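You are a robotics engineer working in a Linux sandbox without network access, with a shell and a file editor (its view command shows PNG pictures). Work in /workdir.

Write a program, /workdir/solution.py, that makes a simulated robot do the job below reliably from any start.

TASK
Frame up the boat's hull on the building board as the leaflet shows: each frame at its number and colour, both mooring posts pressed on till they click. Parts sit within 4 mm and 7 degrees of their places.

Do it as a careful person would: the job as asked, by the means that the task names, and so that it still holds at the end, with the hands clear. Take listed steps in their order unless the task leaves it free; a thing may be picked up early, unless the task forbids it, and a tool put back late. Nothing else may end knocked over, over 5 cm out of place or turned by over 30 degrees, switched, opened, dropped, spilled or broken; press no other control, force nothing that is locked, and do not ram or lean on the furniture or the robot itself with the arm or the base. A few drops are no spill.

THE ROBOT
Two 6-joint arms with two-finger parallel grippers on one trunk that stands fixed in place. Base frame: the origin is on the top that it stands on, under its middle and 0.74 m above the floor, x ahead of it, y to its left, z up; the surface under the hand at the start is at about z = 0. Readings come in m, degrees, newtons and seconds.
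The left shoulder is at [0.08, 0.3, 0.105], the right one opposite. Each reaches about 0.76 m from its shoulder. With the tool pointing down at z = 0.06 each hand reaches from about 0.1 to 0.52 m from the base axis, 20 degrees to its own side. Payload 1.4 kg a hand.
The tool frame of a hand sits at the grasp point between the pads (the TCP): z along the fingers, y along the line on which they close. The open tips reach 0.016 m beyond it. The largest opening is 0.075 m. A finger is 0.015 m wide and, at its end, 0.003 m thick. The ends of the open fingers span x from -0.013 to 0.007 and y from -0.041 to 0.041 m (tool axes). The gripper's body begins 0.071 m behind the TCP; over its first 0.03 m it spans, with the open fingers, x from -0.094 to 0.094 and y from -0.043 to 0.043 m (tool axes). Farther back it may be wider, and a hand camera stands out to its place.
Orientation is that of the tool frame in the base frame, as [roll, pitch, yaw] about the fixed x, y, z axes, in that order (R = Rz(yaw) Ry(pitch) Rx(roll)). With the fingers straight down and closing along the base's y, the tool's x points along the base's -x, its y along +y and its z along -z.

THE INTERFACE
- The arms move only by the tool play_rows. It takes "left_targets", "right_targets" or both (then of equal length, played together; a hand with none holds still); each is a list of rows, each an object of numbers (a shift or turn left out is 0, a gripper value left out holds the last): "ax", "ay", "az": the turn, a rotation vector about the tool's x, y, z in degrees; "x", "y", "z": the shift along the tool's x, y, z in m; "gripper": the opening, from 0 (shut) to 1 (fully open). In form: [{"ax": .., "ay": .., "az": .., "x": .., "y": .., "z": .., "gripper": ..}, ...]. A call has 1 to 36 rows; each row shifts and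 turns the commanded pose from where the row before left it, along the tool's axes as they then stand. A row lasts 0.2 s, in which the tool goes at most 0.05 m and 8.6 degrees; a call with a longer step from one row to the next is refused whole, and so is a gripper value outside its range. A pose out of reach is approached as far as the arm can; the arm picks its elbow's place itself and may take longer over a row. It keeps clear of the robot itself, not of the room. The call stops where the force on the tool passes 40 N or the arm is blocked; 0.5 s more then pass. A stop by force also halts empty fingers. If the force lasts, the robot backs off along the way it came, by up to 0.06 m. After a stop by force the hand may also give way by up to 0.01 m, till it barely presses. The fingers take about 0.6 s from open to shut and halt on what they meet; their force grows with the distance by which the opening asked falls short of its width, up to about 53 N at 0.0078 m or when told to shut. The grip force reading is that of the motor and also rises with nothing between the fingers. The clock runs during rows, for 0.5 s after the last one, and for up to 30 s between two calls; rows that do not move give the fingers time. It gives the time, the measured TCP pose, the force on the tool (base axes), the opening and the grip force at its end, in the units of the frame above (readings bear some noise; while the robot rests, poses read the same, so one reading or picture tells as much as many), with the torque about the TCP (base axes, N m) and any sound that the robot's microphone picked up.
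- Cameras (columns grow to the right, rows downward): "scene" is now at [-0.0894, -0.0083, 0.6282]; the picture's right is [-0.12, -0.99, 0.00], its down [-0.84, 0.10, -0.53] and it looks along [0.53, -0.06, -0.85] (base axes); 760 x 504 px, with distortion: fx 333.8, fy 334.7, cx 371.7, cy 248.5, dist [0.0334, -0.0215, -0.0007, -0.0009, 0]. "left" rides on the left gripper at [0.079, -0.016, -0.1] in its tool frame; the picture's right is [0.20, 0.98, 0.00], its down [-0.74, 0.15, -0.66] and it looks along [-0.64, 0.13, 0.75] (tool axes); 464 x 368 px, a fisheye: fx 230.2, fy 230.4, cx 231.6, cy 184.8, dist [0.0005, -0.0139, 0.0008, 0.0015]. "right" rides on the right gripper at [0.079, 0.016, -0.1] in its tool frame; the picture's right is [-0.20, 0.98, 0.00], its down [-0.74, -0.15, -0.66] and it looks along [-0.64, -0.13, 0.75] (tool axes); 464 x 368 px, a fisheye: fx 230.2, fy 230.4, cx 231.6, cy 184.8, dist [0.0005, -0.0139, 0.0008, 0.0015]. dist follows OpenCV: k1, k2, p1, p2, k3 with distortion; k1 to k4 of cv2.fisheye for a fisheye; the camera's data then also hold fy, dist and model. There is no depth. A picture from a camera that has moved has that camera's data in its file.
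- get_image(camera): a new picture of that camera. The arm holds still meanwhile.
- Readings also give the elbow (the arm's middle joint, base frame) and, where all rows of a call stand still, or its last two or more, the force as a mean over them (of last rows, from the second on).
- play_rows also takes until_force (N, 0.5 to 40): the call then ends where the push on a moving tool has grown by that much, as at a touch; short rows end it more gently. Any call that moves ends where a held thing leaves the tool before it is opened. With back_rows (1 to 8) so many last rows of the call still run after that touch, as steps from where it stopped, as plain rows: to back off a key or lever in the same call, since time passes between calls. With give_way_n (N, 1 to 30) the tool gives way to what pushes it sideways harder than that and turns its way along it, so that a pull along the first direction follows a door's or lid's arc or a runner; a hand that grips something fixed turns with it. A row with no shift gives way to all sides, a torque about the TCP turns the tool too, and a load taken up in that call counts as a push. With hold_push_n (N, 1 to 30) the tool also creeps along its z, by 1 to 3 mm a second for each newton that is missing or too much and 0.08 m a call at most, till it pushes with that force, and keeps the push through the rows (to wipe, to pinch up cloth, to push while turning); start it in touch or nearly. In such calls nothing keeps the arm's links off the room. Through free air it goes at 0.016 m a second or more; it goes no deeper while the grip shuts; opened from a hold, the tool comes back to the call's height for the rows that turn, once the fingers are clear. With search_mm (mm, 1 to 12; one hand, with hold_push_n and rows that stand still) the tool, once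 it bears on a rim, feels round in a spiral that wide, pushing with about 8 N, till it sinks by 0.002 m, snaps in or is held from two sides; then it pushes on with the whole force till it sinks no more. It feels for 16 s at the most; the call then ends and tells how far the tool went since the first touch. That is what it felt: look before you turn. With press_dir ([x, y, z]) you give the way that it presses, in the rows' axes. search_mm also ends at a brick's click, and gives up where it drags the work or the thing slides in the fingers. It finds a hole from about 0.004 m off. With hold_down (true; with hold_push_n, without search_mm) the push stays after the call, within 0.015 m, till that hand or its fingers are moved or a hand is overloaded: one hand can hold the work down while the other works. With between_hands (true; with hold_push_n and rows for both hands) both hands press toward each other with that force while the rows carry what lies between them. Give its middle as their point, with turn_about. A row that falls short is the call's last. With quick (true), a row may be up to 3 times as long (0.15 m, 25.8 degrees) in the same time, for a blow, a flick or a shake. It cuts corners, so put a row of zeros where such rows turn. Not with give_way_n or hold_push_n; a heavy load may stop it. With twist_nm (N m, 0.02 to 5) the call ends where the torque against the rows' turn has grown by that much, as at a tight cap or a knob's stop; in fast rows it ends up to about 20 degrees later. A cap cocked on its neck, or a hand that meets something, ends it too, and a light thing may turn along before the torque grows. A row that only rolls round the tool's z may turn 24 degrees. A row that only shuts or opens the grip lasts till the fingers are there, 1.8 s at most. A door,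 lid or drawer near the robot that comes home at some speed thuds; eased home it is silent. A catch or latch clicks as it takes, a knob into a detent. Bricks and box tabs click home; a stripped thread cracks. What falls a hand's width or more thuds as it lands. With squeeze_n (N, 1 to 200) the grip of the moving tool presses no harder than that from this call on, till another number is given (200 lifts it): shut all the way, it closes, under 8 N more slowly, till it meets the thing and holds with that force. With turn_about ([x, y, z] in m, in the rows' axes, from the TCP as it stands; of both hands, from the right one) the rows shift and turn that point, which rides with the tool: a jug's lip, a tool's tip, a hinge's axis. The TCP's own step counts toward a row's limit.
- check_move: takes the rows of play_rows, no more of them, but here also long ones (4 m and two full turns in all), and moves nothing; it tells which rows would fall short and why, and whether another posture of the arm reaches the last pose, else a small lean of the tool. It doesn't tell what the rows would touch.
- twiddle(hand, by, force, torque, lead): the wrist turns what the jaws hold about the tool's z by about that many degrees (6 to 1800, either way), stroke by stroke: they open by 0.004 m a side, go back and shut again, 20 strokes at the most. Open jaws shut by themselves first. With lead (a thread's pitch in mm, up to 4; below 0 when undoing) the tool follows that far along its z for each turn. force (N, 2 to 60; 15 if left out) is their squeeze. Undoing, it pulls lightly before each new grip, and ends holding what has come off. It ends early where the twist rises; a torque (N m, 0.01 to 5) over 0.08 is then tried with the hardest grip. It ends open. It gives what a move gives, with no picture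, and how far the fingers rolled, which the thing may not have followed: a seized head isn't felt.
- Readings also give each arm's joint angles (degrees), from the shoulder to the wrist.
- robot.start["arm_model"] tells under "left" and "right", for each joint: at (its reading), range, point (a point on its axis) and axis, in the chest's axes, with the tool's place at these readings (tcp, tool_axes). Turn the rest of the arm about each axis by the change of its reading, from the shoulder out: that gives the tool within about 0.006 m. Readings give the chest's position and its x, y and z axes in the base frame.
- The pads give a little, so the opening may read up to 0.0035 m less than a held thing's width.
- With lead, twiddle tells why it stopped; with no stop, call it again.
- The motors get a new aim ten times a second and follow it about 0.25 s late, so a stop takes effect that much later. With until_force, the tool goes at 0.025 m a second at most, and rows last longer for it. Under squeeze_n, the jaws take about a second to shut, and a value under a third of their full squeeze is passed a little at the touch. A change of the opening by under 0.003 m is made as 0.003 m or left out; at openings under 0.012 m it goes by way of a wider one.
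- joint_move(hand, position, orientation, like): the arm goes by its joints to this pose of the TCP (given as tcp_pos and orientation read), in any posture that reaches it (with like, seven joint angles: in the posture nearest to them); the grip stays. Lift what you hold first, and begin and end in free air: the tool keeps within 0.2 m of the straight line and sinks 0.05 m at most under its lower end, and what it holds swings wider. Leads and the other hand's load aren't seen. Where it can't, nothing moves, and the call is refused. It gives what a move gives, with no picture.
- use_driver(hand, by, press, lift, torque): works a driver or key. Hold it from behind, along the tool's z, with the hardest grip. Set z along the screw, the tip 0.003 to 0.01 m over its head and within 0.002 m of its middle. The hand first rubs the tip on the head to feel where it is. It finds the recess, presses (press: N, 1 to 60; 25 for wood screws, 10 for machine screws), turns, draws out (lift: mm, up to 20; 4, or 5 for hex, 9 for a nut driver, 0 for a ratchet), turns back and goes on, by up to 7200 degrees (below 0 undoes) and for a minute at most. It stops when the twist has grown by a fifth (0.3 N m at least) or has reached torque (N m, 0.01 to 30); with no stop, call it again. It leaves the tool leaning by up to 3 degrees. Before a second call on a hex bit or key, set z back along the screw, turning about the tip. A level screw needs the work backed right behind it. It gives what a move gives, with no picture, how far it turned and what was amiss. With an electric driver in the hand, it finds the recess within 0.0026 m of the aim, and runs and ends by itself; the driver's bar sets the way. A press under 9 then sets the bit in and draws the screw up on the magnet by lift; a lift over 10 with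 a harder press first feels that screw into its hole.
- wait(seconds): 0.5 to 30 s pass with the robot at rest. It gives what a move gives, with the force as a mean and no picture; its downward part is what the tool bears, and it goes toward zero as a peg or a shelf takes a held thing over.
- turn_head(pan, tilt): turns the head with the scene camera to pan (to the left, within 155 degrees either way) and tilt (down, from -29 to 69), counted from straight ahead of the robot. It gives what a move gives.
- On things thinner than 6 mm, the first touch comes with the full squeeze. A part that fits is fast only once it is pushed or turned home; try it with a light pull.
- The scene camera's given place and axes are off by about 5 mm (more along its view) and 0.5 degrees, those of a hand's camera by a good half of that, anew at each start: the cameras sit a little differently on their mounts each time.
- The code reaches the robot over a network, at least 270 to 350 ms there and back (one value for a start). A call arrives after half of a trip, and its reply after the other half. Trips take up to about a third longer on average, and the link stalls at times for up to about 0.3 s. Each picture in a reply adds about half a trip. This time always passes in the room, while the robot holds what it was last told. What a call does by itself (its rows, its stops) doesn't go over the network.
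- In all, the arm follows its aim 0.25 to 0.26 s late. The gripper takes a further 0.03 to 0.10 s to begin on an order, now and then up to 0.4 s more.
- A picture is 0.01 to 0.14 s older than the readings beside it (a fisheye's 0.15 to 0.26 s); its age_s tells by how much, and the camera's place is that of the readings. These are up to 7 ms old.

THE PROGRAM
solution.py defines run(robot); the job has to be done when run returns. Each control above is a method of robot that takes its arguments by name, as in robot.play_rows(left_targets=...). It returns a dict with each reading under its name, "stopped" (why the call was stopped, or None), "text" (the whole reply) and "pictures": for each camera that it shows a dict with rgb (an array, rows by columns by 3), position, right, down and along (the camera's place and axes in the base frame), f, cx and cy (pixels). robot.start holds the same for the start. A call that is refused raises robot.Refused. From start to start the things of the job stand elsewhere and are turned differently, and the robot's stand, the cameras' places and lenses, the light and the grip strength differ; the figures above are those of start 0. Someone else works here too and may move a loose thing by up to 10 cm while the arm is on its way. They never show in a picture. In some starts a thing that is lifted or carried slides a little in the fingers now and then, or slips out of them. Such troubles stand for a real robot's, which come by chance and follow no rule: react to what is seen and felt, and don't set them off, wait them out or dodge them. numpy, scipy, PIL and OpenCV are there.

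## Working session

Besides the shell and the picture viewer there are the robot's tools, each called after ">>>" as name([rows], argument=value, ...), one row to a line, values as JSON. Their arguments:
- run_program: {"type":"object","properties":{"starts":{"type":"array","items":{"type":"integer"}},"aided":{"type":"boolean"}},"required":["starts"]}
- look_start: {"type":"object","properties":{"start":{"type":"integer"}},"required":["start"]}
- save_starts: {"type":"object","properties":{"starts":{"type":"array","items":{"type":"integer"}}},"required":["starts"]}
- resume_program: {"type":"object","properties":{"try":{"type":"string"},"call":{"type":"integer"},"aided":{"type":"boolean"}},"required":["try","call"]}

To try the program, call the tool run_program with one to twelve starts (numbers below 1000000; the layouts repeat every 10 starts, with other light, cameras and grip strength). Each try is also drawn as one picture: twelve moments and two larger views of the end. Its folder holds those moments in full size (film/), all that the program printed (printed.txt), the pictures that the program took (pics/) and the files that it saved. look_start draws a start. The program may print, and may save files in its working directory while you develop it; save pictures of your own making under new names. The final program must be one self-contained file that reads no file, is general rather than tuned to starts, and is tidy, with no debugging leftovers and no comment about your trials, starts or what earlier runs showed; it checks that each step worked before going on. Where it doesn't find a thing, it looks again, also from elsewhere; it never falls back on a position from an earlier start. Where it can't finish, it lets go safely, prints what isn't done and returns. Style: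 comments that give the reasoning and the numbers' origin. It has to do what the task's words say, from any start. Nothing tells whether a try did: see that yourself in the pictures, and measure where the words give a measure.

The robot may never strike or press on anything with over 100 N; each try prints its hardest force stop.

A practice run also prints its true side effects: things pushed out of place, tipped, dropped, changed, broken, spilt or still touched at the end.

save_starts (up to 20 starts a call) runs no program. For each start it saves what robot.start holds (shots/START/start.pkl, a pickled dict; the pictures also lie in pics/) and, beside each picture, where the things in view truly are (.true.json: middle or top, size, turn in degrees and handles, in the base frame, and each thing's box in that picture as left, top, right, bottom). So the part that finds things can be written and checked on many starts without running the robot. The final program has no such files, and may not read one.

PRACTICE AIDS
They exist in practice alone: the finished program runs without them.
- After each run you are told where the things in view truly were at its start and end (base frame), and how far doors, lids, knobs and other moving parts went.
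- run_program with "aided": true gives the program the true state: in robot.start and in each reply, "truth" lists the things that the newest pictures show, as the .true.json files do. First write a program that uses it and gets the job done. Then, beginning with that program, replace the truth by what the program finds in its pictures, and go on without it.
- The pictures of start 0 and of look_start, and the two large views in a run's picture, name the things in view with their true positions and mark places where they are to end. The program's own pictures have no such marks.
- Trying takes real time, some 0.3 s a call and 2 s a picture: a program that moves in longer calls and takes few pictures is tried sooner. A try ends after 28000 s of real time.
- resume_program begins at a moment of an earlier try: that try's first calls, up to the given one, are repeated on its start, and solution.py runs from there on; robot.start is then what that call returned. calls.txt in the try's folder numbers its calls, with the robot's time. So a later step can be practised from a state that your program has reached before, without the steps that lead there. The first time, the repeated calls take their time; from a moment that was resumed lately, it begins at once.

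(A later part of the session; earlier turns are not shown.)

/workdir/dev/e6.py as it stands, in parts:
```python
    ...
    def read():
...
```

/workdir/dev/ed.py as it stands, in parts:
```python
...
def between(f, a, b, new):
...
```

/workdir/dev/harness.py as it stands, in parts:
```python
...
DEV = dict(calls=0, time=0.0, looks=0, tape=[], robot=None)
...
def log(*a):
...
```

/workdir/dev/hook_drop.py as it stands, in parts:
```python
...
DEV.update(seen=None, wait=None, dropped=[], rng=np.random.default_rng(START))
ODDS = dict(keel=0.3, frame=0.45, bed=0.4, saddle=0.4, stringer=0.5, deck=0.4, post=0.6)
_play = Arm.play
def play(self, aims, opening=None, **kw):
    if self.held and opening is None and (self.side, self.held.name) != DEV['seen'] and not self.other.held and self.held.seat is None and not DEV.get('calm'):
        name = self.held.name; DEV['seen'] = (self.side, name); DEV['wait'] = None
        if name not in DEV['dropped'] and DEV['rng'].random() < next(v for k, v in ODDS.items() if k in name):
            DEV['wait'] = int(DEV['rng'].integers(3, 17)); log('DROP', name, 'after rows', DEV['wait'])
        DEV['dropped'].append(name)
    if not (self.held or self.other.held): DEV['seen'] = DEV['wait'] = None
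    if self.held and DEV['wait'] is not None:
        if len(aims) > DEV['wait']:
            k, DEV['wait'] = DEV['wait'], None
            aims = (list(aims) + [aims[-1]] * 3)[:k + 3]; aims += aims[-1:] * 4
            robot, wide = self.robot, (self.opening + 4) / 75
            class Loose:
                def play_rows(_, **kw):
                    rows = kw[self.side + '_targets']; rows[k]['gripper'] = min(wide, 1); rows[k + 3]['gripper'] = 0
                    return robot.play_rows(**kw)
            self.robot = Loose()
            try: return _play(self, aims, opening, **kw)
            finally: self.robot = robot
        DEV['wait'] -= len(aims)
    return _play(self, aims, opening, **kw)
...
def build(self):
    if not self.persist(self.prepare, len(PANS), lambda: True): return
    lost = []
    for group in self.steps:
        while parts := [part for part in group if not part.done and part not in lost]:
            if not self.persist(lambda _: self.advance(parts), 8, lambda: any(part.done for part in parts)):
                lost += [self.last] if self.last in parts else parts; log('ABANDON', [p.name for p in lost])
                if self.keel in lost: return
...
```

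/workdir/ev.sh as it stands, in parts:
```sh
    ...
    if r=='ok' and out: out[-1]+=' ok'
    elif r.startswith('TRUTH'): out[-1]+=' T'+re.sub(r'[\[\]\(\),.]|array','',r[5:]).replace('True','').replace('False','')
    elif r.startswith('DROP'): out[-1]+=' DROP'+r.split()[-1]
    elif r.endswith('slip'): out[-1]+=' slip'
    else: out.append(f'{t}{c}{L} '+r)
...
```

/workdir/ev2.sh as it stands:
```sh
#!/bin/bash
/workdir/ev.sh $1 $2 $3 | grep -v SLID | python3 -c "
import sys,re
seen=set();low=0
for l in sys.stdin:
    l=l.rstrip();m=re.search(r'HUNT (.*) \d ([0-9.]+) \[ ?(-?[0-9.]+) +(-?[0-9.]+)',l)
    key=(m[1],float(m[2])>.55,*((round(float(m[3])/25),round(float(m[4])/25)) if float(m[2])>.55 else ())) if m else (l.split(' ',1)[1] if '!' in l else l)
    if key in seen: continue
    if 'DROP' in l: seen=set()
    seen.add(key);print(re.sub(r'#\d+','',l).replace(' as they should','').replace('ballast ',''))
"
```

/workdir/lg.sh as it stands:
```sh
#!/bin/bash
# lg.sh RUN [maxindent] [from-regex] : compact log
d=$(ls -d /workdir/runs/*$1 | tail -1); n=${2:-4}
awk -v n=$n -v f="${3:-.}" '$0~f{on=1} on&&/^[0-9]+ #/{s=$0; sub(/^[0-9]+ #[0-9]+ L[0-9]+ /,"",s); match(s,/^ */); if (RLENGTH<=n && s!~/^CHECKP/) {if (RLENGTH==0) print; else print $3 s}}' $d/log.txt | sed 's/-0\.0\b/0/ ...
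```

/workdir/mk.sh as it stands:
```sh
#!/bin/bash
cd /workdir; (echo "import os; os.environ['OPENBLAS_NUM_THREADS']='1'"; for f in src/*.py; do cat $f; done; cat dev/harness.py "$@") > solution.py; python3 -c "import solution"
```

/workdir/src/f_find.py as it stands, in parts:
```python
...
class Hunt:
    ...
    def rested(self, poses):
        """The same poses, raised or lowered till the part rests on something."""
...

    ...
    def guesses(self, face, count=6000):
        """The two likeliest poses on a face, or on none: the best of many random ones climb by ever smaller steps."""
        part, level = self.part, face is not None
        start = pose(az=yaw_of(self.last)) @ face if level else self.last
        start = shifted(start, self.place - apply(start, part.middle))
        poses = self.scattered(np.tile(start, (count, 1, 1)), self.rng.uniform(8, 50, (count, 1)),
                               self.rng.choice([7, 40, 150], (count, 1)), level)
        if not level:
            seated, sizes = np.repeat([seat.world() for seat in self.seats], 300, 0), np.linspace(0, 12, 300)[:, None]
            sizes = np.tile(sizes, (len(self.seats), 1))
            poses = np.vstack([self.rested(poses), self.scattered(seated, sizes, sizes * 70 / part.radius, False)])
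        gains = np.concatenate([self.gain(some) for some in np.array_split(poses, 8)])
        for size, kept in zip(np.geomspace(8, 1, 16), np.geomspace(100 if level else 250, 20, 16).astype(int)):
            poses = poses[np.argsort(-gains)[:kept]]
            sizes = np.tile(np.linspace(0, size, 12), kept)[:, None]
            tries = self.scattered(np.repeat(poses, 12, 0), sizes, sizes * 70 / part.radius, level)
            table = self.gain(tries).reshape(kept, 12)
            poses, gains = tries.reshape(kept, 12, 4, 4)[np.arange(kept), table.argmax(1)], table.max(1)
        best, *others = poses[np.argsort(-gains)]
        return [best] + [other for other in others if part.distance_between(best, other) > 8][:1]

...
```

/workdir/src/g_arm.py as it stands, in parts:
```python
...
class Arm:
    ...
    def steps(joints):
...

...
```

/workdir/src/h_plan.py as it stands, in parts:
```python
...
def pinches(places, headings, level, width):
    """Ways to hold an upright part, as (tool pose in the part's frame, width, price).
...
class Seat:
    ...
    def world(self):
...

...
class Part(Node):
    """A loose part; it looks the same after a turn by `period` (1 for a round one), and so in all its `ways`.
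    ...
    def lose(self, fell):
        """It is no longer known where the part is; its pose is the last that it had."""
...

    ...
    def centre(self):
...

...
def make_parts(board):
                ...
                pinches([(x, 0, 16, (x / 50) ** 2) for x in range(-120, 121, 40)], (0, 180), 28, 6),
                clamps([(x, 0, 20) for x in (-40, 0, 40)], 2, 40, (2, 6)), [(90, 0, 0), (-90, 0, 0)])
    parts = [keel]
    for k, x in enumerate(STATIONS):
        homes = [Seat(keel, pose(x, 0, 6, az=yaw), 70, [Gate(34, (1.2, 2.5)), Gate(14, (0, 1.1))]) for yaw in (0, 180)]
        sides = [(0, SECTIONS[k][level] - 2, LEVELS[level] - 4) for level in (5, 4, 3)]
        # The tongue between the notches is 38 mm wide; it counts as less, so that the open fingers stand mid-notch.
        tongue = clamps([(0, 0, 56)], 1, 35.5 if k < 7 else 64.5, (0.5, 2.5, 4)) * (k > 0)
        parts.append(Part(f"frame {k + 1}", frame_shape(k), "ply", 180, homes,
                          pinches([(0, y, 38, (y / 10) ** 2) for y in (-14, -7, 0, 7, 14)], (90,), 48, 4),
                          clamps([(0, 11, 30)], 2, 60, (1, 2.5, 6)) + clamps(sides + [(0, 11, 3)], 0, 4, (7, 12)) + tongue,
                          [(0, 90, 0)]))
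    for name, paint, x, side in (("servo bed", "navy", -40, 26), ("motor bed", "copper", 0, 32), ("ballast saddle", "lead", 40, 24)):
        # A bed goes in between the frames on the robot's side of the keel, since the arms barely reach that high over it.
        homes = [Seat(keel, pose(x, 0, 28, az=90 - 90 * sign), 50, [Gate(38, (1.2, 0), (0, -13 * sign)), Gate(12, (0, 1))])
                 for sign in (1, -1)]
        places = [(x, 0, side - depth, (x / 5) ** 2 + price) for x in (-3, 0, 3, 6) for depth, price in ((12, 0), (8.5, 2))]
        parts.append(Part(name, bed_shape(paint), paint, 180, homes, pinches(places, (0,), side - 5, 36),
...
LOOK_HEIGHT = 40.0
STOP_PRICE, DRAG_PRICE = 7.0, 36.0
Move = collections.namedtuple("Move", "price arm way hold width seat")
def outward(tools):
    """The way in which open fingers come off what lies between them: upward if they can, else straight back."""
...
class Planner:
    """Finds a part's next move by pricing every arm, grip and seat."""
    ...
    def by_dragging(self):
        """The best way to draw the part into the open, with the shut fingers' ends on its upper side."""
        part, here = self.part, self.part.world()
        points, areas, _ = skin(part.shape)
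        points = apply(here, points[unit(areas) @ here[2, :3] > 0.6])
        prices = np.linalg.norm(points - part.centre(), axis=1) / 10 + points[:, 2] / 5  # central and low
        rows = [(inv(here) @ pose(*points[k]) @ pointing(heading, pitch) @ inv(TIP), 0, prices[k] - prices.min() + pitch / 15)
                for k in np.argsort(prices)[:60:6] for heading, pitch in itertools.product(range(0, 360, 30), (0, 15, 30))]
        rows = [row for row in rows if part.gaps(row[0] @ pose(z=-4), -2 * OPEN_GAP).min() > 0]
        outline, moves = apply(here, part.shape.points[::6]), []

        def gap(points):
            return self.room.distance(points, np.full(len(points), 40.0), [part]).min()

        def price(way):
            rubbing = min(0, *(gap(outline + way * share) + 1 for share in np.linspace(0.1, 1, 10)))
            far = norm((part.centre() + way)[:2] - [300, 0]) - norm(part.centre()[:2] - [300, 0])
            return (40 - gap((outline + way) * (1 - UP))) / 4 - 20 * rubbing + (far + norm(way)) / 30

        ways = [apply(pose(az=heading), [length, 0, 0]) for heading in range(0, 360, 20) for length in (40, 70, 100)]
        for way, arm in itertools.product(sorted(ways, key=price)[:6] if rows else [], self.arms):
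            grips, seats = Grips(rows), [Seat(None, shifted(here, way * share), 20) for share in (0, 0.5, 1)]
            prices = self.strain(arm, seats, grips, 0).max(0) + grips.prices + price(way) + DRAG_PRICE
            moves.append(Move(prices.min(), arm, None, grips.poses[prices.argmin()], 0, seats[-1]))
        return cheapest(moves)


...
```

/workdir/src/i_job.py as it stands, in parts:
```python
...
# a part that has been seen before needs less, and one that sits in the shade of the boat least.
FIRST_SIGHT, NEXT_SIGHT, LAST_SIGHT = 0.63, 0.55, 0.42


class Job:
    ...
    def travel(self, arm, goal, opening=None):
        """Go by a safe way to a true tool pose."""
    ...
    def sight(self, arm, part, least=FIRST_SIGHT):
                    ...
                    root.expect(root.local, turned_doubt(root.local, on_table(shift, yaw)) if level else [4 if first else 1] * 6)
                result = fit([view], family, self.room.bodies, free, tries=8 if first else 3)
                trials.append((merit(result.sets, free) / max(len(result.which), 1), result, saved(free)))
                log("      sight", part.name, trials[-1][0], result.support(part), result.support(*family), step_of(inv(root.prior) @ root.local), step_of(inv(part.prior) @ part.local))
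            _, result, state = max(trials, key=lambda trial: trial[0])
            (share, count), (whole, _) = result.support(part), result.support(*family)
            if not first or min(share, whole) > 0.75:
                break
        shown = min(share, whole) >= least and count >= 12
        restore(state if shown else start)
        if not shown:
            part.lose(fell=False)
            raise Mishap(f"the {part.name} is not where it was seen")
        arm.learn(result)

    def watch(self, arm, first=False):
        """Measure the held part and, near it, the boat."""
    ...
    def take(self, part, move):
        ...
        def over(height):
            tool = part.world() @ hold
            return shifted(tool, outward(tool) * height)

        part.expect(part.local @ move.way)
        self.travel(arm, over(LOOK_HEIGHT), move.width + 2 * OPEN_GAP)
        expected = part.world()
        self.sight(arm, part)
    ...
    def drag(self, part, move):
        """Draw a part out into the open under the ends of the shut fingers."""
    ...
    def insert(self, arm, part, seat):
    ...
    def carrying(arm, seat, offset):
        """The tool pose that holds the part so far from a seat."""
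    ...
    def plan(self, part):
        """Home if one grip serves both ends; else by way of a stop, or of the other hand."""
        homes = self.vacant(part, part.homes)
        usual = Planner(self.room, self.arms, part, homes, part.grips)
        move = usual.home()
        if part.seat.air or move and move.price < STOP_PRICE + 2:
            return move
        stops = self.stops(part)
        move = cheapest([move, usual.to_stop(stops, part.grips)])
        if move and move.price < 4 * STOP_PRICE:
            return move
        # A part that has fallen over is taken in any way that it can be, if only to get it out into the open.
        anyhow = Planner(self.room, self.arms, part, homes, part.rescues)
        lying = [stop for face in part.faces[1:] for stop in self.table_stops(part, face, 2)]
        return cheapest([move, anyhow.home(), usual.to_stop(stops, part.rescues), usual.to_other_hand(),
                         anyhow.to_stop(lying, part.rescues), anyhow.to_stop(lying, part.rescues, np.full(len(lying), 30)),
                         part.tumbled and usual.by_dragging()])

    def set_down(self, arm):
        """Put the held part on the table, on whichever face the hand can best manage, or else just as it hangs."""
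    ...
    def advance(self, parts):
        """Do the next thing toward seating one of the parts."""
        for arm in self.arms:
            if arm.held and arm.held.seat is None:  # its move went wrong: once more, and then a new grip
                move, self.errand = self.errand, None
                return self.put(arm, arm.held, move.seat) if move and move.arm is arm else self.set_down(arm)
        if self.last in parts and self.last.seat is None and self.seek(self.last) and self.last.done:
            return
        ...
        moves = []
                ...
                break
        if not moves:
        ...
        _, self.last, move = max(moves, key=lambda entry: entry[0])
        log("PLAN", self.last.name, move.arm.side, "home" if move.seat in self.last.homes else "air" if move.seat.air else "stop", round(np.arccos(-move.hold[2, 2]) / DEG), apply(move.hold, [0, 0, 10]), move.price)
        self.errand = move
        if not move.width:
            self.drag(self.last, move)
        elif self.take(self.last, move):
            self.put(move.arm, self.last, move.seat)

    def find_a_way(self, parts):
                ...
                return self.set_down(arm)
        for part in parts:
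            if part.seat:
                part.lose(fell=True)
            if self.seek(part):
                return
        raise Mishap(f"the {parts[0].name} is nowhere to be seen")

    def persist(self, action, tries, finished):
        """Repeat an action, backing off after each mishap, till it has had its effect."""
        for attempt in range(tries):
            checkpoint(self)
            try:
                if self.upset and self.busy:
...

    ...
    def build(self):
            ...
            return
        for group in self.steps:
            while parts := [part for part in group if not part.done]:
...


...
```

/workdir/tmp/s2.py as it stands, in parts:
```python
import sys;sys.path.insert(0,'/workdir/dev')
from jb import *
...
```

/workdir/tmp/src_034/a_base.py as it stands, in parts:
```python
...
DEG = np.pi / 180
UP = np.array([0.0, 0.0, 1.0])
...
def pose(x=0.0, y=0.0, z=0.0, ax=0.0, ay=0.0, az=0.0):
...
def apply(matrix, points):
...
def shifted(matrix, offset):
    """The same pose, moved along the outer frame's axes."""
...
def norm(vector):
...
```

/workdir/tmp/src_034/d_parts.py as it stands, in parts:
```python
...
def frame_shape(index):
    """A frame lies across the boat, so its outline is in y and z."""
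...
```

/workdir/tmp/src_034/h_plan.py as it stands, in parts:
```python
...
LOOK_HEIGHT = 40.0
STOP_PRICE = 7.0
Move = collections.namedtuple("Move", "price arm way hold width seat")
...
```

View /workdir/tmp/a.png

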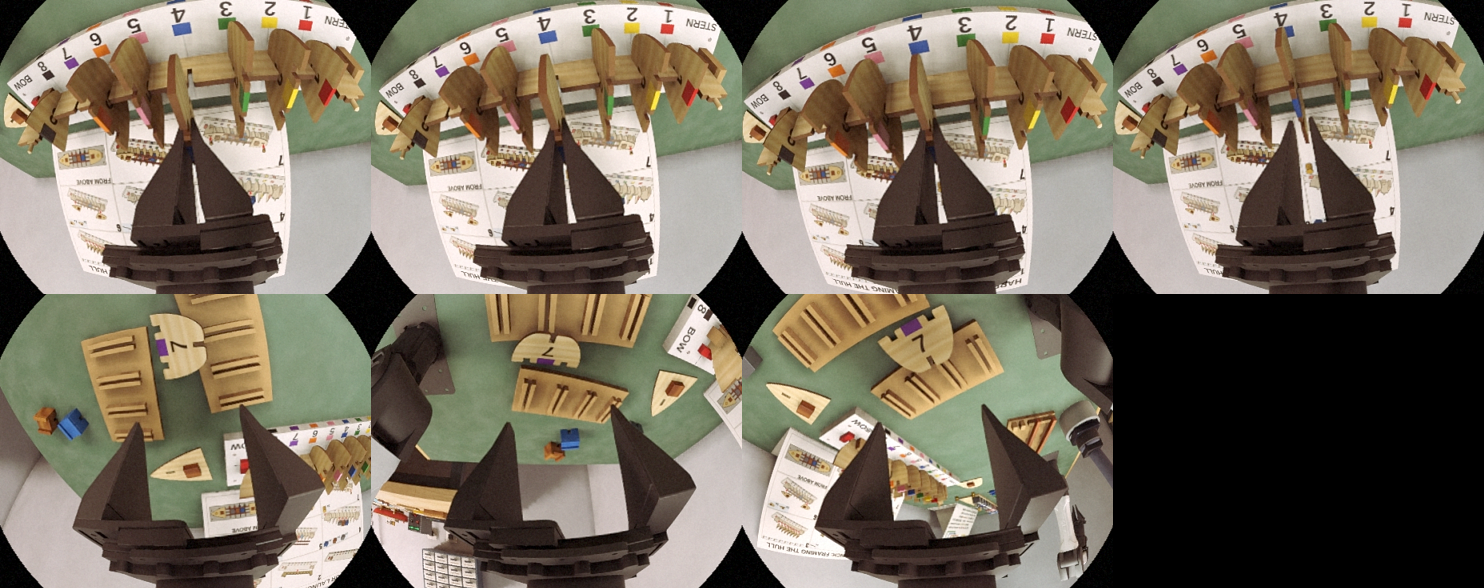

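```bash
cd /workdir && python3 - <<'E'
s=open('dev/hook_drop.py').read()
s=s.replace("ODDS = dict(keel=0.3, frame=0.45, bed=0.4, saddle=0.4, stringer=0.5, deck=0.4, post=0.6)","ODDS = dict(keel=0.0, frame=0.85, bed=0.9, saddle=0.9, stringer=1, deck=0.9, post=1)\nprint = lambda *a: None")
s=s.replace("integers(3, 17)","integers(2, 11)")
s=s.replace("aims = (list(aims) + [aims[-1]] * 3)[:k + 3]; aims += aims[-1:] * 4","aims = (list(aims) + [aims[-1]] * 3)[:k + 2]; aims += aims[-1:] * 5")
s=s.replace("self.advance(parts), 8,","self.advance(parts), 9,")
open('dev/hook_A.py','w').write(s.replace("for group in self.steps:","for group in self.steps[:2]:"))
b=s.replace("for group in self.steps:","for group in self.steps[:1] + self.steps[2:]:").replace("keel=0.0","keel=0.6")
b+='''
_put = Job.put
def put(self, arm, part, seat):
    if seat in part.homes and part is not self.keel:
        if DEV['wait'] is not None:
            hover = seat.gates[0].hover(seat.tilt)
            self.travel(arm, self.carrying(arm, seat, np.append(hover[:2], seat.rise)))
        self.watch(arm, True); log('WOULD PUT', part.name); DEV['wait'] = None
        part.done = True
        return self.set_down(arm)
    return _put(self, arm, part, seat)
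Job.put = put
'''
open('dev/hook_B.py','w').write(b)
E
sed -i "s/elif r.startswith('DROP'): out\[-1\]+=/elif r.startswith('DROP') and out: out[-1]+=/; s/elif r.startswith('TRUTH'): out/elif r.startswith('TRUTH') and out: out/; s/elif r.endswith('slip'): out/elif r.endswith('slip') and out: out/" ev.sh
sed -i 's/"home" if move.seat in self.last.homes else "air"/"drag" if not move.width else "home" if move.seat in self.last.homes else "air"/' src/i_job.py
./mk.sh dev/hook_A.py
```

```text
(no output)
```

>>> run_program(starts=[70,73,76,79], aided=true)

```text
start 70: the program ran to its end; ended at 14221 s after 4877 calls; force stops 1, the hardest at 41 N; side effects: hf rack2 tipped; picture: runs/036_start70/film.png
truly, at the start (base frame, m): plywood keel middle [0.206, 0.085, 0.049], turned -108.0 degrees; hull frame middle [0.181, -0.198, 0.04], turned -116.0 degrees; hull frame middle [0.223, -0.218, 0.04], turned -116.0 degrees; hull frame middle [0.264, -0.238, 0.04], turned -116.0 degrees; hull frame middle [0.306, -0.258, 0.04], turned -116.0 degrees; hull frame middle [0.216, -0.42, 0.04], turned -83.0 degrees; hull frame middle [0.261, -0.414, 0.04], turned -83.0 degrees; hull frame middle [0.307, -0.408, 0.04], turned -83.0 degrees; hull frame middle [0.353, -0.402, 0.04], turned -83.0 degrees; motor bed middle [0.267, -0.535, 0.016], turned -71.0 degrees; servo bed middle [0.419, -0.482, 0.016], turned -74.0 degrees; ballast saddle middle [0.434, -0.553, 0.012], turned -116.0 degrees; deck stringer middle [0.132, 0.113, 0.023], turned -108.0 degrees; deck stringer middle [0.168, 0.095, 0.023], turned -108.0 degrees; pointed foredeck middle [0.55, -0.379, 0.008], turned -99.0 degrees; rounded afterdeck middle [0.341, 0.298, 0.008], turned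 -83.0 degrees
truly, at the end (base frame, m): plywood keel middle [0.439, -0.059, 0.059], turned -90.0 degrees; hull frame middle [0.439, -0.071, 0.054], turned -2.0 degrees; hull frame middle [0.439, 0.089, 0.054], turned 0.0 degrees; hull frame middle [0.27, -0.239, 0.042], turned -118.0 degrees; hull frame middle [0.294, -0.249, 0.038], turned -118.0 degrees; hull frame middle [0.539, -0.027, 0.026], turned -176.0 degrees; hull frame middle [0.526, 0.018, 0.011], turned -156.0 degrees; hull frame middle [0.347, -0.182, 0.02], turned -82.0 degrees; hull frame middle [0.527, 0.053, 0.023], turned -60.0 degrees; motor bed middle [0.267, -0.535, 0.016], turned -71.0 degrees; servo bed middle [0.419, -0.482, 0.016], turned -74.0 degrees; ballast saddle middle [0.434, -0.553, 0.012], turned -116.0 degrees; deck stringer middle [0.133, 0.113, 0.023], turned -108.0 degrees; deck stringer middle [0.169, 0.094, 0.023], turned -108.0 degrees; pointed foredeck middle [0.55, -0.379, 0.008], turned -99.0 degrees; rounded afterdeck middle [0.341, 0.298, 0.008], turned -83.0 degrees

start 73: the program ran to its end; ended at 1944 s after 745 calls; force stops 0; side effects: none; picture: runs/036_start73/film.png
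truly, at the start (base frame, m): plywood keel middle [0.339, 0.197, 0.049], turned -89.0 degrees; hull frame middle [0.235, -0.214, 0.04], turned -84.0 degrees; hull frame middle [0.281, -0.209, 0.04], turned -84.0 degrees; hull frame middle [0.327, -0.204, 0.04], turned -84.0 degrees; hull frame middle [0.373, -0.2, 0.04], turned -84.0 degrees; hull frame middle [0.206, -0.336, 0.04], turned -98.0 degrees; hull frame middle [0.252, -0.342, 0.04], turned -98.0 degrees; hull frame middle [0.297, -0.349, 0.04], turned -98.0 degrees; hull frame middle [0.343, -0.355, 0.04], turned -98.0 degrees; motor bed middle [0.355, -0.493, 0.016], turned -119.0 degrees; servo bed middle [0.44, -0.413, 0.016], turned -89.0 degrees; ballast saddle middle [0.435, -0.476, 0.012], turned -124.0 degrees; deck stringer middle [0.259, 0.2, 0.023], turned -89.0 degrees; deck stringer middle [0.3, 0.194, 0.023], turned -89.0 degrees; pointed foredeck middle [0.578, -0.338, 0.008], turned -122.0 degrees; rounded afterdeck middle [0.519, 0.304, 0.008], turned -74.0 degrees
truly, at the end (base frame, m): plywood keel middle [0.489, -0.009, 0.059], turned -90.0 degrees; hull frame middle [0.489, -0.02, 0.054], turned 0.0 degrees; hull frame middle [0.489, 0.139, 0.054], turned -180.0 degrees; hull frame middle [0.489, -0.101, 0.054], turned 0.0 degrees; hull frame middle [0.489, 0.019, 0.054], turned -1.0 degrees; hull frame middle [0.489, 0.099, 0.054], turned 0.0 degrees; hull frame middle [0.287, -0.342, 0.023], turned -98.0 degrees; hull frame middle [0.489, 0.059, 0.054], turned 1.0 degrees; hull frame middle [0.489, -0.061, 0.054], turned 180.0 degrees; motor bed middle [0.355, -0.493, 0.016], turned -119.0 degrees; servo bed middle [0.44, -0.413, 0.016], turned -89.0 degrees; ballast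 saddle middle [0.435, -0.476, 0.012], turned -124.0 degrees; deck stringer middle [0.261, 0.2, 0.023], turned -89.0 degrees; deck stringer middle [0.301, 0.194, 0.023], turned -89.0 degrees; pointed foredeck middle [0.578, -0.338, 0.008], turned -122.0 degrees; rounded afterdeck middle [0.519, 0.304, 0.008], turned -74.0 degrees

start 76: the program ran to its end; ended at 9984 s after 3740 calls; force stops 1, the hardest at 43 N; side effects: hf rack2 tipped; picture: runs/036_start76/film.png
truly, at the start (base frame, m): plywood keel middle [0.187, 0.049, 0.049], turned -106.0 degrees; hull frame middle [0.169, -0.256, 0.04], turned -84.0 degrees; hull frame middle [0.215, -0.251, 0.04], turned -84.0 degrees; hull frame middle [0.261, -0.246, 0.04], turned -84.0 degrees; hull frame middle [0.307, -0.242, 0.04], turned -84.0 degrees; hull frame middle [0.193, -0.386, 0.04], turned -97.0 degrees; hull frame middle [0.239, -0.391, 0.04], turned -97.0 degrees; hull frame middle [0.285, -0.397, 0.04], turned -97.0 degrees; hull frame middle [0.33, -0.402, 0.04], turned -97.0 degrees; motor bed middle [0.28, -0.564, 0.016], turned -111.0 degrees; servo bed middle [0.303, -0.506, 0.016], turned -77.0 degrees; ballast saddle middle [0.431, -0.466, 0.012], turned -107.0 degrees; deck stringer middle [0.112, 0.074, 0.023], turned -106.0 degrees; deck stringer middle [0.149, 0.058, 0.023], turned -106.0 degrees; pointed foredeck middle [0.452, -0.361, 0.008], turned -82.0 degrees; rounded afterdeck middle [0.365, 0.261, 0.008], turned -93.0 degrees
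truly, at the end (base frame, m): plywood keel middle [0.438, -0.059, 0.059], turned -90.0 degrees; hull frame middle [0.438, -0.07, 0.054], turned -3.0 degrees; hull frame middle [0.437, 0.09, 0.054], turned 180.0 degrees; hull frame middle [0.439, -0.15, 0.054], turned -180.0 degrees; hull frame middle [0.438, -0.03, 0.054], turned 2.0 degrees; hull frame middle [0.509, -0.035, 0.016], turned 95.0 degrees; hull frame middle [0.515, 0.019, 0.015], turned -3.0 degrees; hull frame middle [0.544, 0.225, 0.006], turned -56.0 degrees; hull frame middle [0.516, 0.25, 0.002], turned -32.0 degrees; motor bed middle [0.28, -0.564, 0.016], turned -111.0 degrees; servo bed middle [0.303, -0.508, 0.016], turned -83.0 degrees; ballast saddle middle [0.431, -0.466, 0.012], turned -107.0 degrees; deck stringer middle [0.112, 0.074, 0.023], turned -106.0 degrees; deck stringer middle [0.149, 0.058, 0.023], turned -106.0 degrees; pointed foredeck middle [0.452, -0.361, 0.008], turned -82.0 degrees; rounded afterdeck middle [0.365, 0.261, 0.008], turned -93.0 degrees

start 79: the program ran to its end; ended at 3063 s after 1208 calls; force stops 2, the hardest at 43 N; side effects: none; picture: runs/036_start79/film.png
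truly, at the start (base frame, m): plywood keel middle [0.257, 0.219, 0.049], turned -78.0 degrees; hull frame middle [0.152, -0.141, 0.04], turned -103.0 degrees; hull frame middle [0.197, -0.152, 0.04], turned -103.0 degrees; hull frame middle [0.241, -0.162, 0.04], turned -103.0 degrees; hull frame middle [0.286, -0.173, 0.04], turned -103.0 degrees; hull frame middle [0.187, -0.345, 0.04], turned -87.0 degrees; hull frame middle [0.233, -0.343, 0.04], turned -87.0 degrees; hull frame middle [0.278, -0.341, 0.04], turned -87.0 degrees; hull frame middle [0.324, -0.339, 0.04], turned -87.0 degrees; motor bed middle [0.34, -0.478, 0.016], turned -60.0 degrees; servo bed middle [0.417, -0.413, 0.016], turned -112.0 degrees; ballast saddle middle [0.458, -0.479, 0.012], turned -94.0 degrees; deck stringer middle [0.179, 0.206, 0.023], turned -78.0 degrees; deck stringer middle [0.22, 0.208, 0.023], turned -78.0 degrees; pointed foredeck middle [0.506, -0.311, 0.008], turned -80.0 degrees; rounded afterdeck middle [0.528, 0.299, 0.008], turned -119.0 degrees
truly, at the end (base frame, m): plywood keel middle [0.49, -0.008, 0.059], turned -90.0 degrees; hull frame middle [0.492, -0.019, 0.059], turned 0.0 degrees; hull frame middle [0.337, -0.021, 0.011], turned 31.0 degrees; hull frame middle [0.317, 0.053, 0.01], turned 56.0 degrees; hull frame middle [0.49, 0.021, 0.054], turned 1.0 degrees; hull frame middle [0.49, 0.101, 0.054], turned -180.0 degrees; hull frame middle [0.277, -0.378, 0.036], turned -82.0 degrees; hull frame middle [0.49, 0.061, 0.054], turned 2.0 degrees; hull frame middle [0.49, -0.06, 0.054], turned 0.0 degrees; motor bed middle [0.34, -0.478, 0.016], turned -60.0 degrees; servo bed middle [0.417, -0.413, 0.016], turned -112.0 degrees; ballast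 saddle middle [0.458, -0.479, 0.012], turned -94.0 degrees; deck stringer middle [0.18, 0.207, 0.023], turned -78.0 degrees; deck stringer middle [0.221, 0.209, 0.023], turned -78.0 degrees; pointed foredeck middle [0.506, -0.311, 0.008], turned -80.0 degrees; rounded afterdeck middle [0.528, 0.299, 0.008], turned -119.0 degrees
```

```bash
cd /workdir; for s in 73 79; do echo == $s; ./ev2.sh 036_start$s | cut -c1-110 | head -75; done; for s in 70 73 76 79; do grep CHECKP runs/036_start$s/log.txt | tail -1; done; ls -la --time-style=full-iso runs/036_start*/log.txt | awk '{print $7,$9}'
```

```text
== 73
124L24 frame 3 right stop 25 $11 DROP2 slip
171L32 HUNT frame 3 3 0.91 [300 -356 42] 3.37 T 300 -349 40 4
171L32 frame 3 right stop 20 $14 ok
346L63 frame 1 left home 50 $7 DROP4 slip
390L71 HUNT frame 1 3 0.91 [261 -223 38] 52 T 261 -218 39 53
390L71 frame 1 right drag 52 $57
436L79 frame 1 right drag 52 $57
482L87 HUNT frame 1 4 0.96 [254 -190 39] 52 T 255 -186 39 52
482L87 frame 1 right air 40 $30
504L89 ! frame 1 is not where it was seen
523L89 follow 0.64 0.71 [9.5 -31 0.0 0.0 0.0 9.3]
523L89 frame 1 right drag 52 $46
559L91 follow 0.71 0.71 [-0.08 -0.41 -0.00 0.00 -0.00 0.13]
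583L97 HUNT frame 1 3 0.95 [267 -196 18] 86 T 266 -191 18 86
583L97 frame 1 right drag 86 $43
642L104 frame 1 right drag 73 $43
697L112 frame 8 right home 20 $5 DROP3 slip
754L122 HUNT frame 8 3 0.94 [285 -354 23] 89 T 284 -348 23 90
754L122 frame 8 right drag 90 $46
784L124 ABANDON ['frame 8']
784L124 frame 4 left home 40 $2 DROP9 slip
853L134 HUNT frame 4 4 0.89 [420 -179 15] 68 T 416 -174 15 68
853L134 frame 4 right drag 69 $46
903L141 frame 4 right drag 68 $46
951L148 frame 4 right drag 66 $46
1000L155 frame 4 right drag 65 $46
1049L162 frame 4 right drag 65 $46
1098L170 HUNT frame 4 4 0.86 [424 -161 16] 63 T 420 -156 16 63
1098L170 frame 4 right drag 64 $46
1148L179 frame 4 right air 90 $45
1193L183 frame 4 left home 30 $10 ok
1260L193 frame 5 left home 35 $2
1272L195 ! frame 5 is not where it was seen
1288L195 follow 0.75 0.74 [-0.3 1.7 -0.1 -0.0 0.0 -0.4]
1311L201 HUNT frame 5 3 0.88 [249 -261 40] 0.42 T 246 -253 40 0
1311L201 frame 5 left home 40 $2 DROP3 slip
1377L210 HUNT frame 5 3 0.87 [251 -268 40] 0.34 T 248 -260 40 0
1377L210 frame 5 left home 40 $1 ok
1460L225 frame 1 right air 90 $28
1505L228 frame 1 left home 45 $5 ok
1572L242 frame 6 right home 25 $1 DROP8 slip
1625L252 HUNT frame 6 4 0.92 [320 -361 27] 89 T 316 -351 27 90
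1625L252 frame 6 right air 90 $31
1664L256 frame 6 left home 45 $5 ok
1736L267 frame 7 right home 20 $1 DROP9 slip
1790L277 HUNT frame 7 4 0.61 [255 -193 10] 91
1814L284 frame 7 left air 90 $28
1872L288 frame 7 right home 35 $3 ok
== 79
197L52 frame 3 right stop 35 $12 DROP10 slip
242L60 HUNT frame 3 4 0.98 [378 -261 2.6] 89 T 373 -261 2 90
242L60 frame 3 right air 90 $30
285L63 frame 3 left home 40 $3 ok
356L74 frame 2 left home 60 $8 DROP10 slip
407L85 HUNT frame 2 3 0.98 [137 -412 2.7] 89 T 137 -412 2 90
407L85 frame 2 right drag 90 $42
451L93 HUNT frame 2 3 0.97 [143 -414 3.0] 89 T 146 -413 2 90
451L93 frame 2 right drag 90 $42
496L100 HUNT frame 2 3 0.99 [179 -445 2.8] 89 T 183 -445 2 90
496L100 frame 2 right air 90 $34
513L102 ! frame 2 is not where it was seen
526L102 follow 0.68 0.76 [43 5.1 0.1 0.0 -0.1 -0.4]
526L102 frame 2 right drag 90 $47
557L104 follow 0.76 0.76 [-0.00 -0.05 0.00 0.00 -0.00 0.02]
578L109 frame 2 right air 90 $36
612L112 frame 2 left home 30 $9 ok
674L121 frame 1 left home 30 $4 DROP9 slip
725L131 HUNT frame 1 4 0.27 [106 -158 109] 148 T 287 -174 40 0
792L145 HUNT frame 1 3 0.90 [237 -148 38] 23 T 233 -153 38 23
792L145 frame 1 left home 50 $12
838L149 ! fingers did not close on frame 1
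843L149 frame 1 left home 70 $13
851L151 ! frame 1 is not where it was seen
868L151 follow 0.82 0.82 [-2.9 1.8 -0.0 0.0 0.0 1.1]
891L155 HUNT frame 1 3 0.94 [239 -152 39] 17 T 235 -156 39 18
891L155 frame 1 left home 70 $9
937L157 follow 0.83 0.83 [-2.0 0.9 -0.0 0.0 0.0 -0.2]
961L162 frame 1 left home 70 $9
1007L164 follow 0.83 0.83 [-1.8 1.3 0.0 0.0 0.0 -0.1]
1030L169 frame 1 left home 70 $9
1076L171 follow 0.83 0.83 [-2.3 1.5 0.0 0.0 0.0 -0.2]
1099L176 frame 1 left home 70 $9
1158L181 follow 0.83 0.83 [-1.8 -2.7 0.0 0.0 0.0 -0.0]
1181L186 frame 1 left home 70 $8
1227L188 follow 0.83 0.83 [-1.9 0.7 0.0 0.0 0.0 -0.2]
1250L193 frame 1 left home 70 $9
1284L196 ABANDON ['frame 1']
1289L196 frame 8 right home 15 $4
1311L199 ! frame 8 is not where it was seen
1327L199 follow 0.81 0.81 [6.5 5.0 0.0 -0.0 0.0 -0.4]
1348L206 HUNT frame 8 3 0.24 [94 -335 30] 0.58 T 272 -379 36 72
1414L219 frame 7 left home 70 $3
1441L222 ! frame 7 is not where it was seen
1459L222 follow 0.83 0.83 [-1.3 -4.3 0.0 0.0 0.0 -0.3]
1483L228 HUNT frame 7 3 0.60 [247 -168 48] 1.49
1504L234 frame 7 left home 55 $12
1545L236 follow 0.83 0.83 [-0.82 0.70 0.00 0.01 0.03 -0.17]
1612L257 HUNT frame 7 3 0.00 [535 -150 55] 21 T 243 -170 40 4
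1632L264 HUNT frame 7 3 0.70 [268 -355 50] 0.39
1737L284 frame 5 left home 40 $2 DROP3 slip
1787L294 HUNT frame 5 4 0.92 [150 -149 41] 3.39 T 150 -153 40 4
1787L294 frame 5 left home 40 $2
1964L365 ! frame 5 does not go in
2272L516 frame 4 left home 40 $1
2279L518 ! frame 4 is not where it was seen
2296L518 follow 0.40 0.55 [-44 -284 -0.1 0.1 0.0 108]
2296L518 frame 4 left home 35 $1
2326L520 follow 0.56 0.55 [-1.3 0.6 0.0 0.0 0.0 -0.7]
2348L527 HUNT frame 4 4 0.68 [334 96 28] 86
2377L533 frame 4 right air 90 $25 DROP8 slip
2459L544 HUNT frame 4 4 0.60 [336 97 27] 85
2486L551 frame 4 right air 90 $23
2538L554 frame 4 left home 35 $3 ok
2624L577 frame 6 right home 25 $1 DROP2 slip
2671L586 HUNT frame 6 4 0.94 [365 -334 41] 3.76 T 363 -333 40 4
2671L586 frame 6 right home 25 $1 ok
2758L600 HUNT frame 7 3 0.29 [332 -23 30] 0.94 T 337 -21 11 84
2790L605 HUNT frame 7 4 0.81 [323 54 10] 98 T 317 53 10 98
3043L637 ABANDON ['frame 1', 'frame 7', 'frame 8']
14210 #4873 L2901 CHECKPOINT call 4873 cpu 4926.81
1936 #744 L298 CHECKPOINT call 744 cpu 409.73
9961 #3737 L2273 CHECKPOINT call 3737 cpu 3206.15
3043 #1207 L637 CHECKPOINT call 1207 cpu 700.79
10:24:56.924111011 runs/036_start70/log.txt
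06:22:43.829269686 runs/036_start73/log.txt
08:35:27.776702424 runs/036_start76/log.txt
06:42:54.836664418 runs/036_start79/log.txt
```

```bash
cd /workdir && W=140 ./lg.sh 036_start79 6 '^891 ' | grep -v " hunt " | head -12; echo; W=140 ./lg.sh 036_start79 6 '^1289 ' | grep -v " hunt " | head -5; echo;  W=140 ./lg.sh 036_start79 6 '^1414 ' | grep -v " hunt " | head -5; echo; W=140 ./lg.sh 036_start73 6 '^1260 ' | grep -v " hunt " | head -4; for s in 70 76; do echo == $s; ./ev2.sh 036_start$s | cut -c1-100 | head -42; done
```

```text
891 #368 L155 HUNT frame 1 3 0.94 [239.0 -152.4 39.6] 17.81
L155 TRUTH True [(array([ 235., -156., 39.]), 18)]
891 #368 L155 PLAN frame 1 left home 70 [0 35.6 57.0] 9.17
L156 sight frame 1 0.33 (0.61,84) (0.80,443) [-0.5 6.5 0 0 0 -0.3] [0.15 0.08 -0.27 -0.31 -0.36 0.08]
L157 sight frame 1 0.33 (0.57,82) (0.79,439) [0 3.8 0 0 0 -0.3] [0.16 -0.07 -0.30 -0.50 -0.37 0.13]
920 #372 L157 MISHAP the frame 1 is not where it was seen
937 #379 L157 follow 0.83 0.83 [-2.0 0.9 0 0 0 -0.2]
961 #388 L162 HUNT frame 1 3 0.93 [239.3 -152.1 39.5] 17.93
L162 TRUTH True [(array([ 235., -156., 39.]), 18)]
961 #388 L162 PLAN frame 1 left home 70 [0 35.6 57.0] 9.14
L163 sight frame 1 0.34 (0.54,83) (0.79,433) [0 6.9 0 0 0 -0.3] [0.33 0.04 -0.16 -0.26 -0.69 -0.05]
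L164 sight frame 1 0.34 (0.58,84) (0.80,437) [0.4 4.0 0 0 0 -0.3] [0.28 0.31 -0.39 -0.91 -0.78 0.11]

1289 #484 L196 PLAN frame 8 right home 15 [0 1.2 45.6] 4.32
L197 sight frame 8 0.38 (0.63,60) (0.92,367) [0.35 0.06 -0.00 0.00 -0.00 0.05] [-0.1 -0.1 0 0.1 -1.7 -1.3]
L198 sight frame 8 0.39 (0.64,61) (0.91,369) [0.25 0.19 -0.00 0.00 -0.00 0.04] [-0.1 -0.3 0 0.1 -1.8 -1.2]
L199 sight frame 8 0.39 (0.43,63) (0.89,388) [-0.26 -0.08 -0.00 0.00 -0.00 0.15] [-0.2 1.1 0 -0.2 -4.1 -0.1]
1311 #490 L199 MISHAP the frame 8 is not where it was seen

1414 #526 L219 PLAN frame 7 left home 70 [0 42.4 57.0] 3.64
L220 sight frame 7 0.34 (0.93,44) (0.82,391) [-2.9 -0.2 0 0 0 -0.2] [0.1 2.4 0 0 -3.5 0]
L221 sight frame 7 0.25 (0.60,70) (0.63,609) [0.23 0.34 -0.00 0.00 0.00 0.07] [0.2 2.3 0 -0.1 -3.5 0.1]
L221 over [-0.5 -5.7 -4.1]
L222 sight frame 7 0.25 (0.50,78) (0.67,615) [-0.16 -0.04 0.00 -0.00 -0.00 -0.05] [0.3 2.1 0 -0.1 -3.6 0.1]

L193 sight frame 4 0.54 (0.97,148) (0.92,1057) [0.00 0.00 0.00 0.00 0.00 0.00] [0.1 -0.2 -0.4 -0.2 -0.6 -1.3]
1260 #469 L193 RESULT frame 4 [0.1 -0.2 -0.4 -0.2 -0.6 -1.3]
1260 #470 L193 PLAN frame 5 left home 35 [0 -6.4 46.9] 2.43
L194 sight frame 5 0.33 (0.55,96) (0.82,345) [-3.2 -0.5 0 0 0 -0.3] [0.5 2.8 0 -0.3 -0.3 0.6]
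== 70
156L40 frame 8 right home 25 $3 DROP5 slip
195L50 HUNT frame 8 3 0.31 [244 -419 42] 89 T 241 -421 39 53
407L95 frame 1 left home 35 $4 ok
475L109 frame 5 left home 35 $2 DROP4 slip
522L118 HUNT frame 5 3 0.94 [185 -204 51] 0.47 T 187 -208 51 0
522L118 frame 5 left home 40 $1 ok
584L130 frame 2 right home 35 $1 DROP5 slip
628L139 HUNT frame 2 3 0.88 [213 -419 40] 4.28 T 216 -420 40 4
628L139 frame 2 right home 35 $1 slip
706L163 HUNT frame 2 4 0.24 [586 54 29] 0.28 T 438 89 54 2
936L210 frame 3 right home 30 $1
948L212 ! frame 3 is not where it was seen
963L212 follow 0.39 0.50 [456 457 0.3 0.0 0.0 -130]
963L212 frame 3 left home 35 $7
992L214 follow 0.50 0.50 [-1.4 1.7 0.0 -0.0 -0.0 0.4]
1014L221 HUNT frame 3 4 0.30 [519 0.7 99] 0.56 T 528 20 12 84
1165L260 frame 6 left home 45 $3
1187L262 ! frame 6 is not where it was seen
1202L262 follow 0.45 0.53 [53 -67 -0.0 0.0 0.0 31]
1202L262 frame 6 right home 30 $2
1232L264 follow 0.53 0.53 [0.08 0.24 0.00 -0.00 -0.00 -0.19]
1254L271 HUNT frame 6 4 0.22 [611 -12 2.2] 90 T 539 -27 26 90
1377L303 frame 4 right home 25 $1 DROP3 slip
1423L314 HUNT frame 4 3 0.94 [294 -246 38] 52 T 292 -250 39 53
1423L314 frame 4 left home 50 $3
1456L316 ! frame 4 is not where it was seen
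1475L316 follow 0.82 0.82 [0.6 3.5 0.0 -0.0 0.0 -0.3]
1496L323 HUNT frame 4 3 0.41 [338 -180 9.0] 92 T 292 -250 39 53
1596L342 frame 7 right home 20 $1
1628L346 ! fingers did not close on frame 7
1628L346 ABANDON ['frame 7']
1662L353 HUNT frame 2 4 0.52 [585 -30 29] 0.37
1865L394 HUNT frame 3 4 0.35 [598 -38 29] 1.32 T 526 18 11 85
2126L448 HUNT frame 6 4 0.88 [527 61 22] 86 T 527 53 23 84
2126L448 frame 6 right stop 40 $39
2155L451 ! frame 6 is not where it was seen
2181L458 HUNT frame 6 4 0.39 [587 -30 38] 0.40 T 527 53 23 84
2891L599 HUNT frame 8 3 0.41 [307 -248 48] 0.09 T 294 -249 38 54
3048L632 ! frame 2 is nowhere to be seen
5771L1191 HUNT frame 8 4 0.61 [592 -33 34] 16 T 294 -249 38 54
8548L1735 ABANDON ['frame 7', 'frame 6']
10932L2219 HUNT frame 8 3 0.56 [300 -243 48] 0.06
== 76
197L48 frame 1 left home 45 $7 DROP10 slip
249L58 HUNT frame 1 4 0.83 [224 -256 22] 89 T 222 -253 23 90
249L58 frame 1 right air 90 $31
295L60 frame 1 left home 45 $5 ok
355L69 frame 8 right home 15 $4 DROP8 slip
403L79 HUNT frame 8 3 0.37 [64 -363 2.1] 89 T 287 -397 40 0
606L129 HUNT frame 8 3 0.76 [213 -396 30] 52 T 219 -392 39 53
606L129 frame 8 right drag 53 $68
770L166 frame 2 right home 35 $2
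782L168 ! frame 2 is not where it was seen
798L168 follow 0.50 0.82 [36 46 -0.1 -0.0 0.0 -0.2]
798L168 frame 2 right home 35 $1 DROP4 slip
842L177 HUNT frame 2 3 0.89 [158 -435 40] 4.49 T 161 -432 40 4
842L177 frame 2 right home 35 $1
937L210 HUNT frame 2 4 0.25 [640 51 30] 0.53 T 440 91 54 4
1035L229 HUNT frame 2 4 0.67 [517 250 2.2] 89
1056L236 HUNT frame 2 4 0.57 [544 225 4.7] 88 T 437 89 54 5
1116L248 frame 7 right home 15 $1 ok
1207L267 frame 3 right home 25 $1
1213L269 ! frame 3 is not where it was seen
1227L269 follow 0.40 0.55 [-183 -595 0.3 -0.0 0.0 -85]
1227L269 frame 3 left home 25 $1
1256L271 follow 0.55 0.55 [1.8 -0.3 0.0 0.0 0.0 -0.0]
1278L278 HUNT frame 3 4 0.30 [577 45 29] 1.59 T 544 225 6 90
1322L291 HUNT frame 3 4 0.61 [537 220 17] 92 T 544 225 6 90
1489L330 frame 6 left home 45 $4
1508L332 ! frame 6 is not where it was seen
1524L332 follow 0.54 0.51 [75 -7.2 -0.0 0.0 -0.0 166]
1546L339 HUNT frame 6 4 0.38 [537 45 36] 132 T 437 90 54 5
1686L371 frame 4 right home 20 $1 DROP7 slip
1737L382 HUNT frame 4 3 0.85 [216 -257 23] 89 T 216 -253 23 90
1737L382 frame 4 right air 90 $35
1780L385 frame 4 left home 35 $3 ok
1888L413 HUNT frame 2 4 0.41 [512 18 46] 142 T 438 -30 54 2
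1934L427 HUNT frame 2 4 0.56 [533 225 20] 92
2137L468 HUNT frame 3 4 0.25 [576 51 30] 0.58 T 544 225 6 90
2329L508 HUNT frame 6 4 0.30 [541 32 35] 139 T 437 90 54 5
2552L560 HUNT frame 8 3 0.25 [204 -690 30] 0.65 T 439 -150 54 2
2733L606 HUNT frame 8 4 0.56 [571 -283 29] 1.04
2756L612 ! frame 2 is nowhere to be seen
3067L686 HUNT frame 3 4 0.58 [537 222 19] 94
3316L745 HUNT frame 6 4 0.56 [532 225 18] 91
```

```bash
cd /workdir && python3 - <<'E'
import sys;sys.path.insert(0,'/workdir/dev');from ed import *
# A: square the closing axis
sub(I,'''            tool = part.world() @ hold
            return shifted(tool, outward(tool) * height)
''','''            tool = part.world() @ hold
            # A slot lets a part lean by 4 degrees.  Lifted like that, it jams and takes the rack along; so the pads right it.
            if abs(tool[2, 1]) < 0.14 and part.world()[2, 2] > 0.9 and not part.seat.air:
                tool = pose(*part.centre(), *np.cross(UP, tool[:3, 1]) * tool[2, 1] / DEG) @ shifted(tool, -part.centre())
            return shifted(tool, outward(tool) * height)
''')
# B: toppled seeds
between(F,'        if not level:\n            seated','        gains = np.concatenate','''        if not level:  # it may have stayed in a seat, or toppled from it about either axis
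            spreads = np.array([[3, 3, 3, 4, 4, 3], [20, 5, 2, 3, 45, 4], [5, 20, 2, 45, 3, 4]])
            nearby = [seat.world() @ pose(*step) for seat in self.seats if norm(apply(seat.world(), part.middle) - self.place) < 150
                      for step in (self.rng.normal(size=(800, 3, 6)) * spreads).reshape(-1, 6)]
            poses = np.array([*self.rested(poses), *nearby])
''')
sub(F,'for some in np.array_split(poses, 8)]','for some in np.array_split(poses, len(poses) // 1000)]')
# C: thresholds
sub(I,'''        shown = min(share, whole) >= least and count >= 12
''','''        # A fallen part has just been seen from several sides, and often lies on wood of its own colour.
        shown = share >= (min(least, 0.47) if part.tumbled and part is not root else least) and whole >= least - 0.1 and count >= 12
''')
# D: a shallow pinch
sub(H,'''        parts.append(Part(f"frame {k + 1}", frame_shape(k), "ply", 180, homes,
                          pinches([(0, y, 38, (y / 10) ** 2) for y in (-14, -7, 0, 7, 14)], (90,), 48, 4),''','''        # The shallower pinch is for a frame that another leans on.
        places = [(0, y, floor, (y / 10) ** 2 + price) for y in (-14, -7, 0, 7, 14) for floor, price in ((38, 0), (46, 16))]
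        parts.append(Part(f"frame {k + 1}", frame_shape(k), "ply", 180, homes, pinches(places, (90,), 48, 4),''')
# E: dragging is the last resort
sub(I,'''np.full(len(lying), 30)),
                         part.tumbled and usual.by_dragging()])''','''np.full(len(lying), 30))])''')
sub(I,'''        if not move.width:
            self.drag(self.last, move)
        elif self.take''','''        if self.take''')
sub(I,'"drag" if not move.width else ','')
sub(I,'''        for part in parts:
            if part.seat:
                part.lose(fell=True)
''','''        for part in parts:
            move = part.seat and part.tumbled and Planner(self.room, self.arms, part, part.homes, part.grips).by_dragging()
            if move:
                self.last = part
                log("PLAN", part.name, move.arm.side, "drag", 0, move.seat.local[:3, 3] - part.world()[:3, 3], move.price)
                return self.drag(part, move)
        for part in sorted(parts, key=lambda part: part.seat is not None):
            if part.seat:
                part.lose(fell=True)
''')
sub(H,' + price(way) + DRAG_PRICE',' + price(way)')
sub(H,'STOP_PRICE, DRAG_PRICE = 7.0, 36.0','STOP_PRICE = 7.0')
sub(H,'''for length in (40, 70, 100)]''','''for length in (40, 70)]''')
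# F: patience
sub(I,'''        """Repeat an action, backing off after each mishap, till it has had its effect."""
        for attempt in range(tries):
''','''        """Repeat an action, backing off after each mishap, till it has had its effect."""
        deadline = self.clock() + PATIENCE
        for attempt in itertools.takewhile(lambda _: self.clock() < deadline, range(tries)):
''')
sub(I,'''    def persist(self''','''    def clock(self):
        return max(arm.reply["time"] for arm in self.arms)

    def persist(self''')
sub(I,'''FIRST_SIGHT, NEXT_SIGHT, LAST_SIGHT = 0.63, 0.55, 0.42
''','''FIRST_SIGHT, NEXT_SIGHT, LAST_SIGHT = 0.63, 0.55, 0.42
PATIENCE = 800.0  # s for one part: a dozen times what it takes, and enough to pick it up twice
''')
E
./mk.sh; grep -n -E "CHECKPOINT|HUNT frame 8|HUNT frame 4" runs/036_start70/log.txt | awk -F'[: ]' '$2<1500' | grep -B1 HUNT | cut -c1-90;  grep -n -E "CHECKPOINT|HUNT frame 8" runs/036_start76/log.txt | awk -F'[: ]' '$2<420' | tail -2 | cut -c1-90
```

```text
96:179 #92 L43 CHECKPOINT call 92 cpu 22.82
103:195 #100 L50 HUNT frame 8 3 0.31 [244.1 -419.8 42.5] 89.47
111:231 #113 L57 HUNT frame 8 3 0.38 [236.6 -427.1 37.4] 61.29
118:259 #123 L63 HUNT frame 8 4 0.46 [621.3 83.7 2.8] 89.86
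125:277 #129 L69 HUNT frame 8 3 0.46 [590.5 -36.2 30.0] 0.83
133:306 #139 L75 HUNT frame 8 4 0.18 [139.1 -712.7 19.0] 74.08
141:340 #154 L81 HUNT frame 8 4 0.30 [-107.3 768.8 30.2] 0.58
149:368 #164 L88 HUNT frame 8 4 0.37 [580.6 -199.4 28.6] 3.11
157:407 #179 L95 HUNT frame 8 4 0.17 [639.1 -245.8 30.0] 0.71
--
653:1407 #567 L307 CHECKPOINT call 567 cpu 336.28
665:1423 #575 L314 HUNT frame 4 3 0.94 [294.0 -246.1 38.7] 52.82
674:1456 #580 L316 CHECKPOINT call 580 cpu 354.14
694:1496 #596 L323 HUNT frame 4 3 0.41 [338.5 -180.7 9.0] 92.90
161:385 #173 L72 CHECKPOINT call 173 cpu 52.34
168:403 #181 L79 HUNT frame 8 3 0.37 [64.1 -363.7 2.1] 89.93
```

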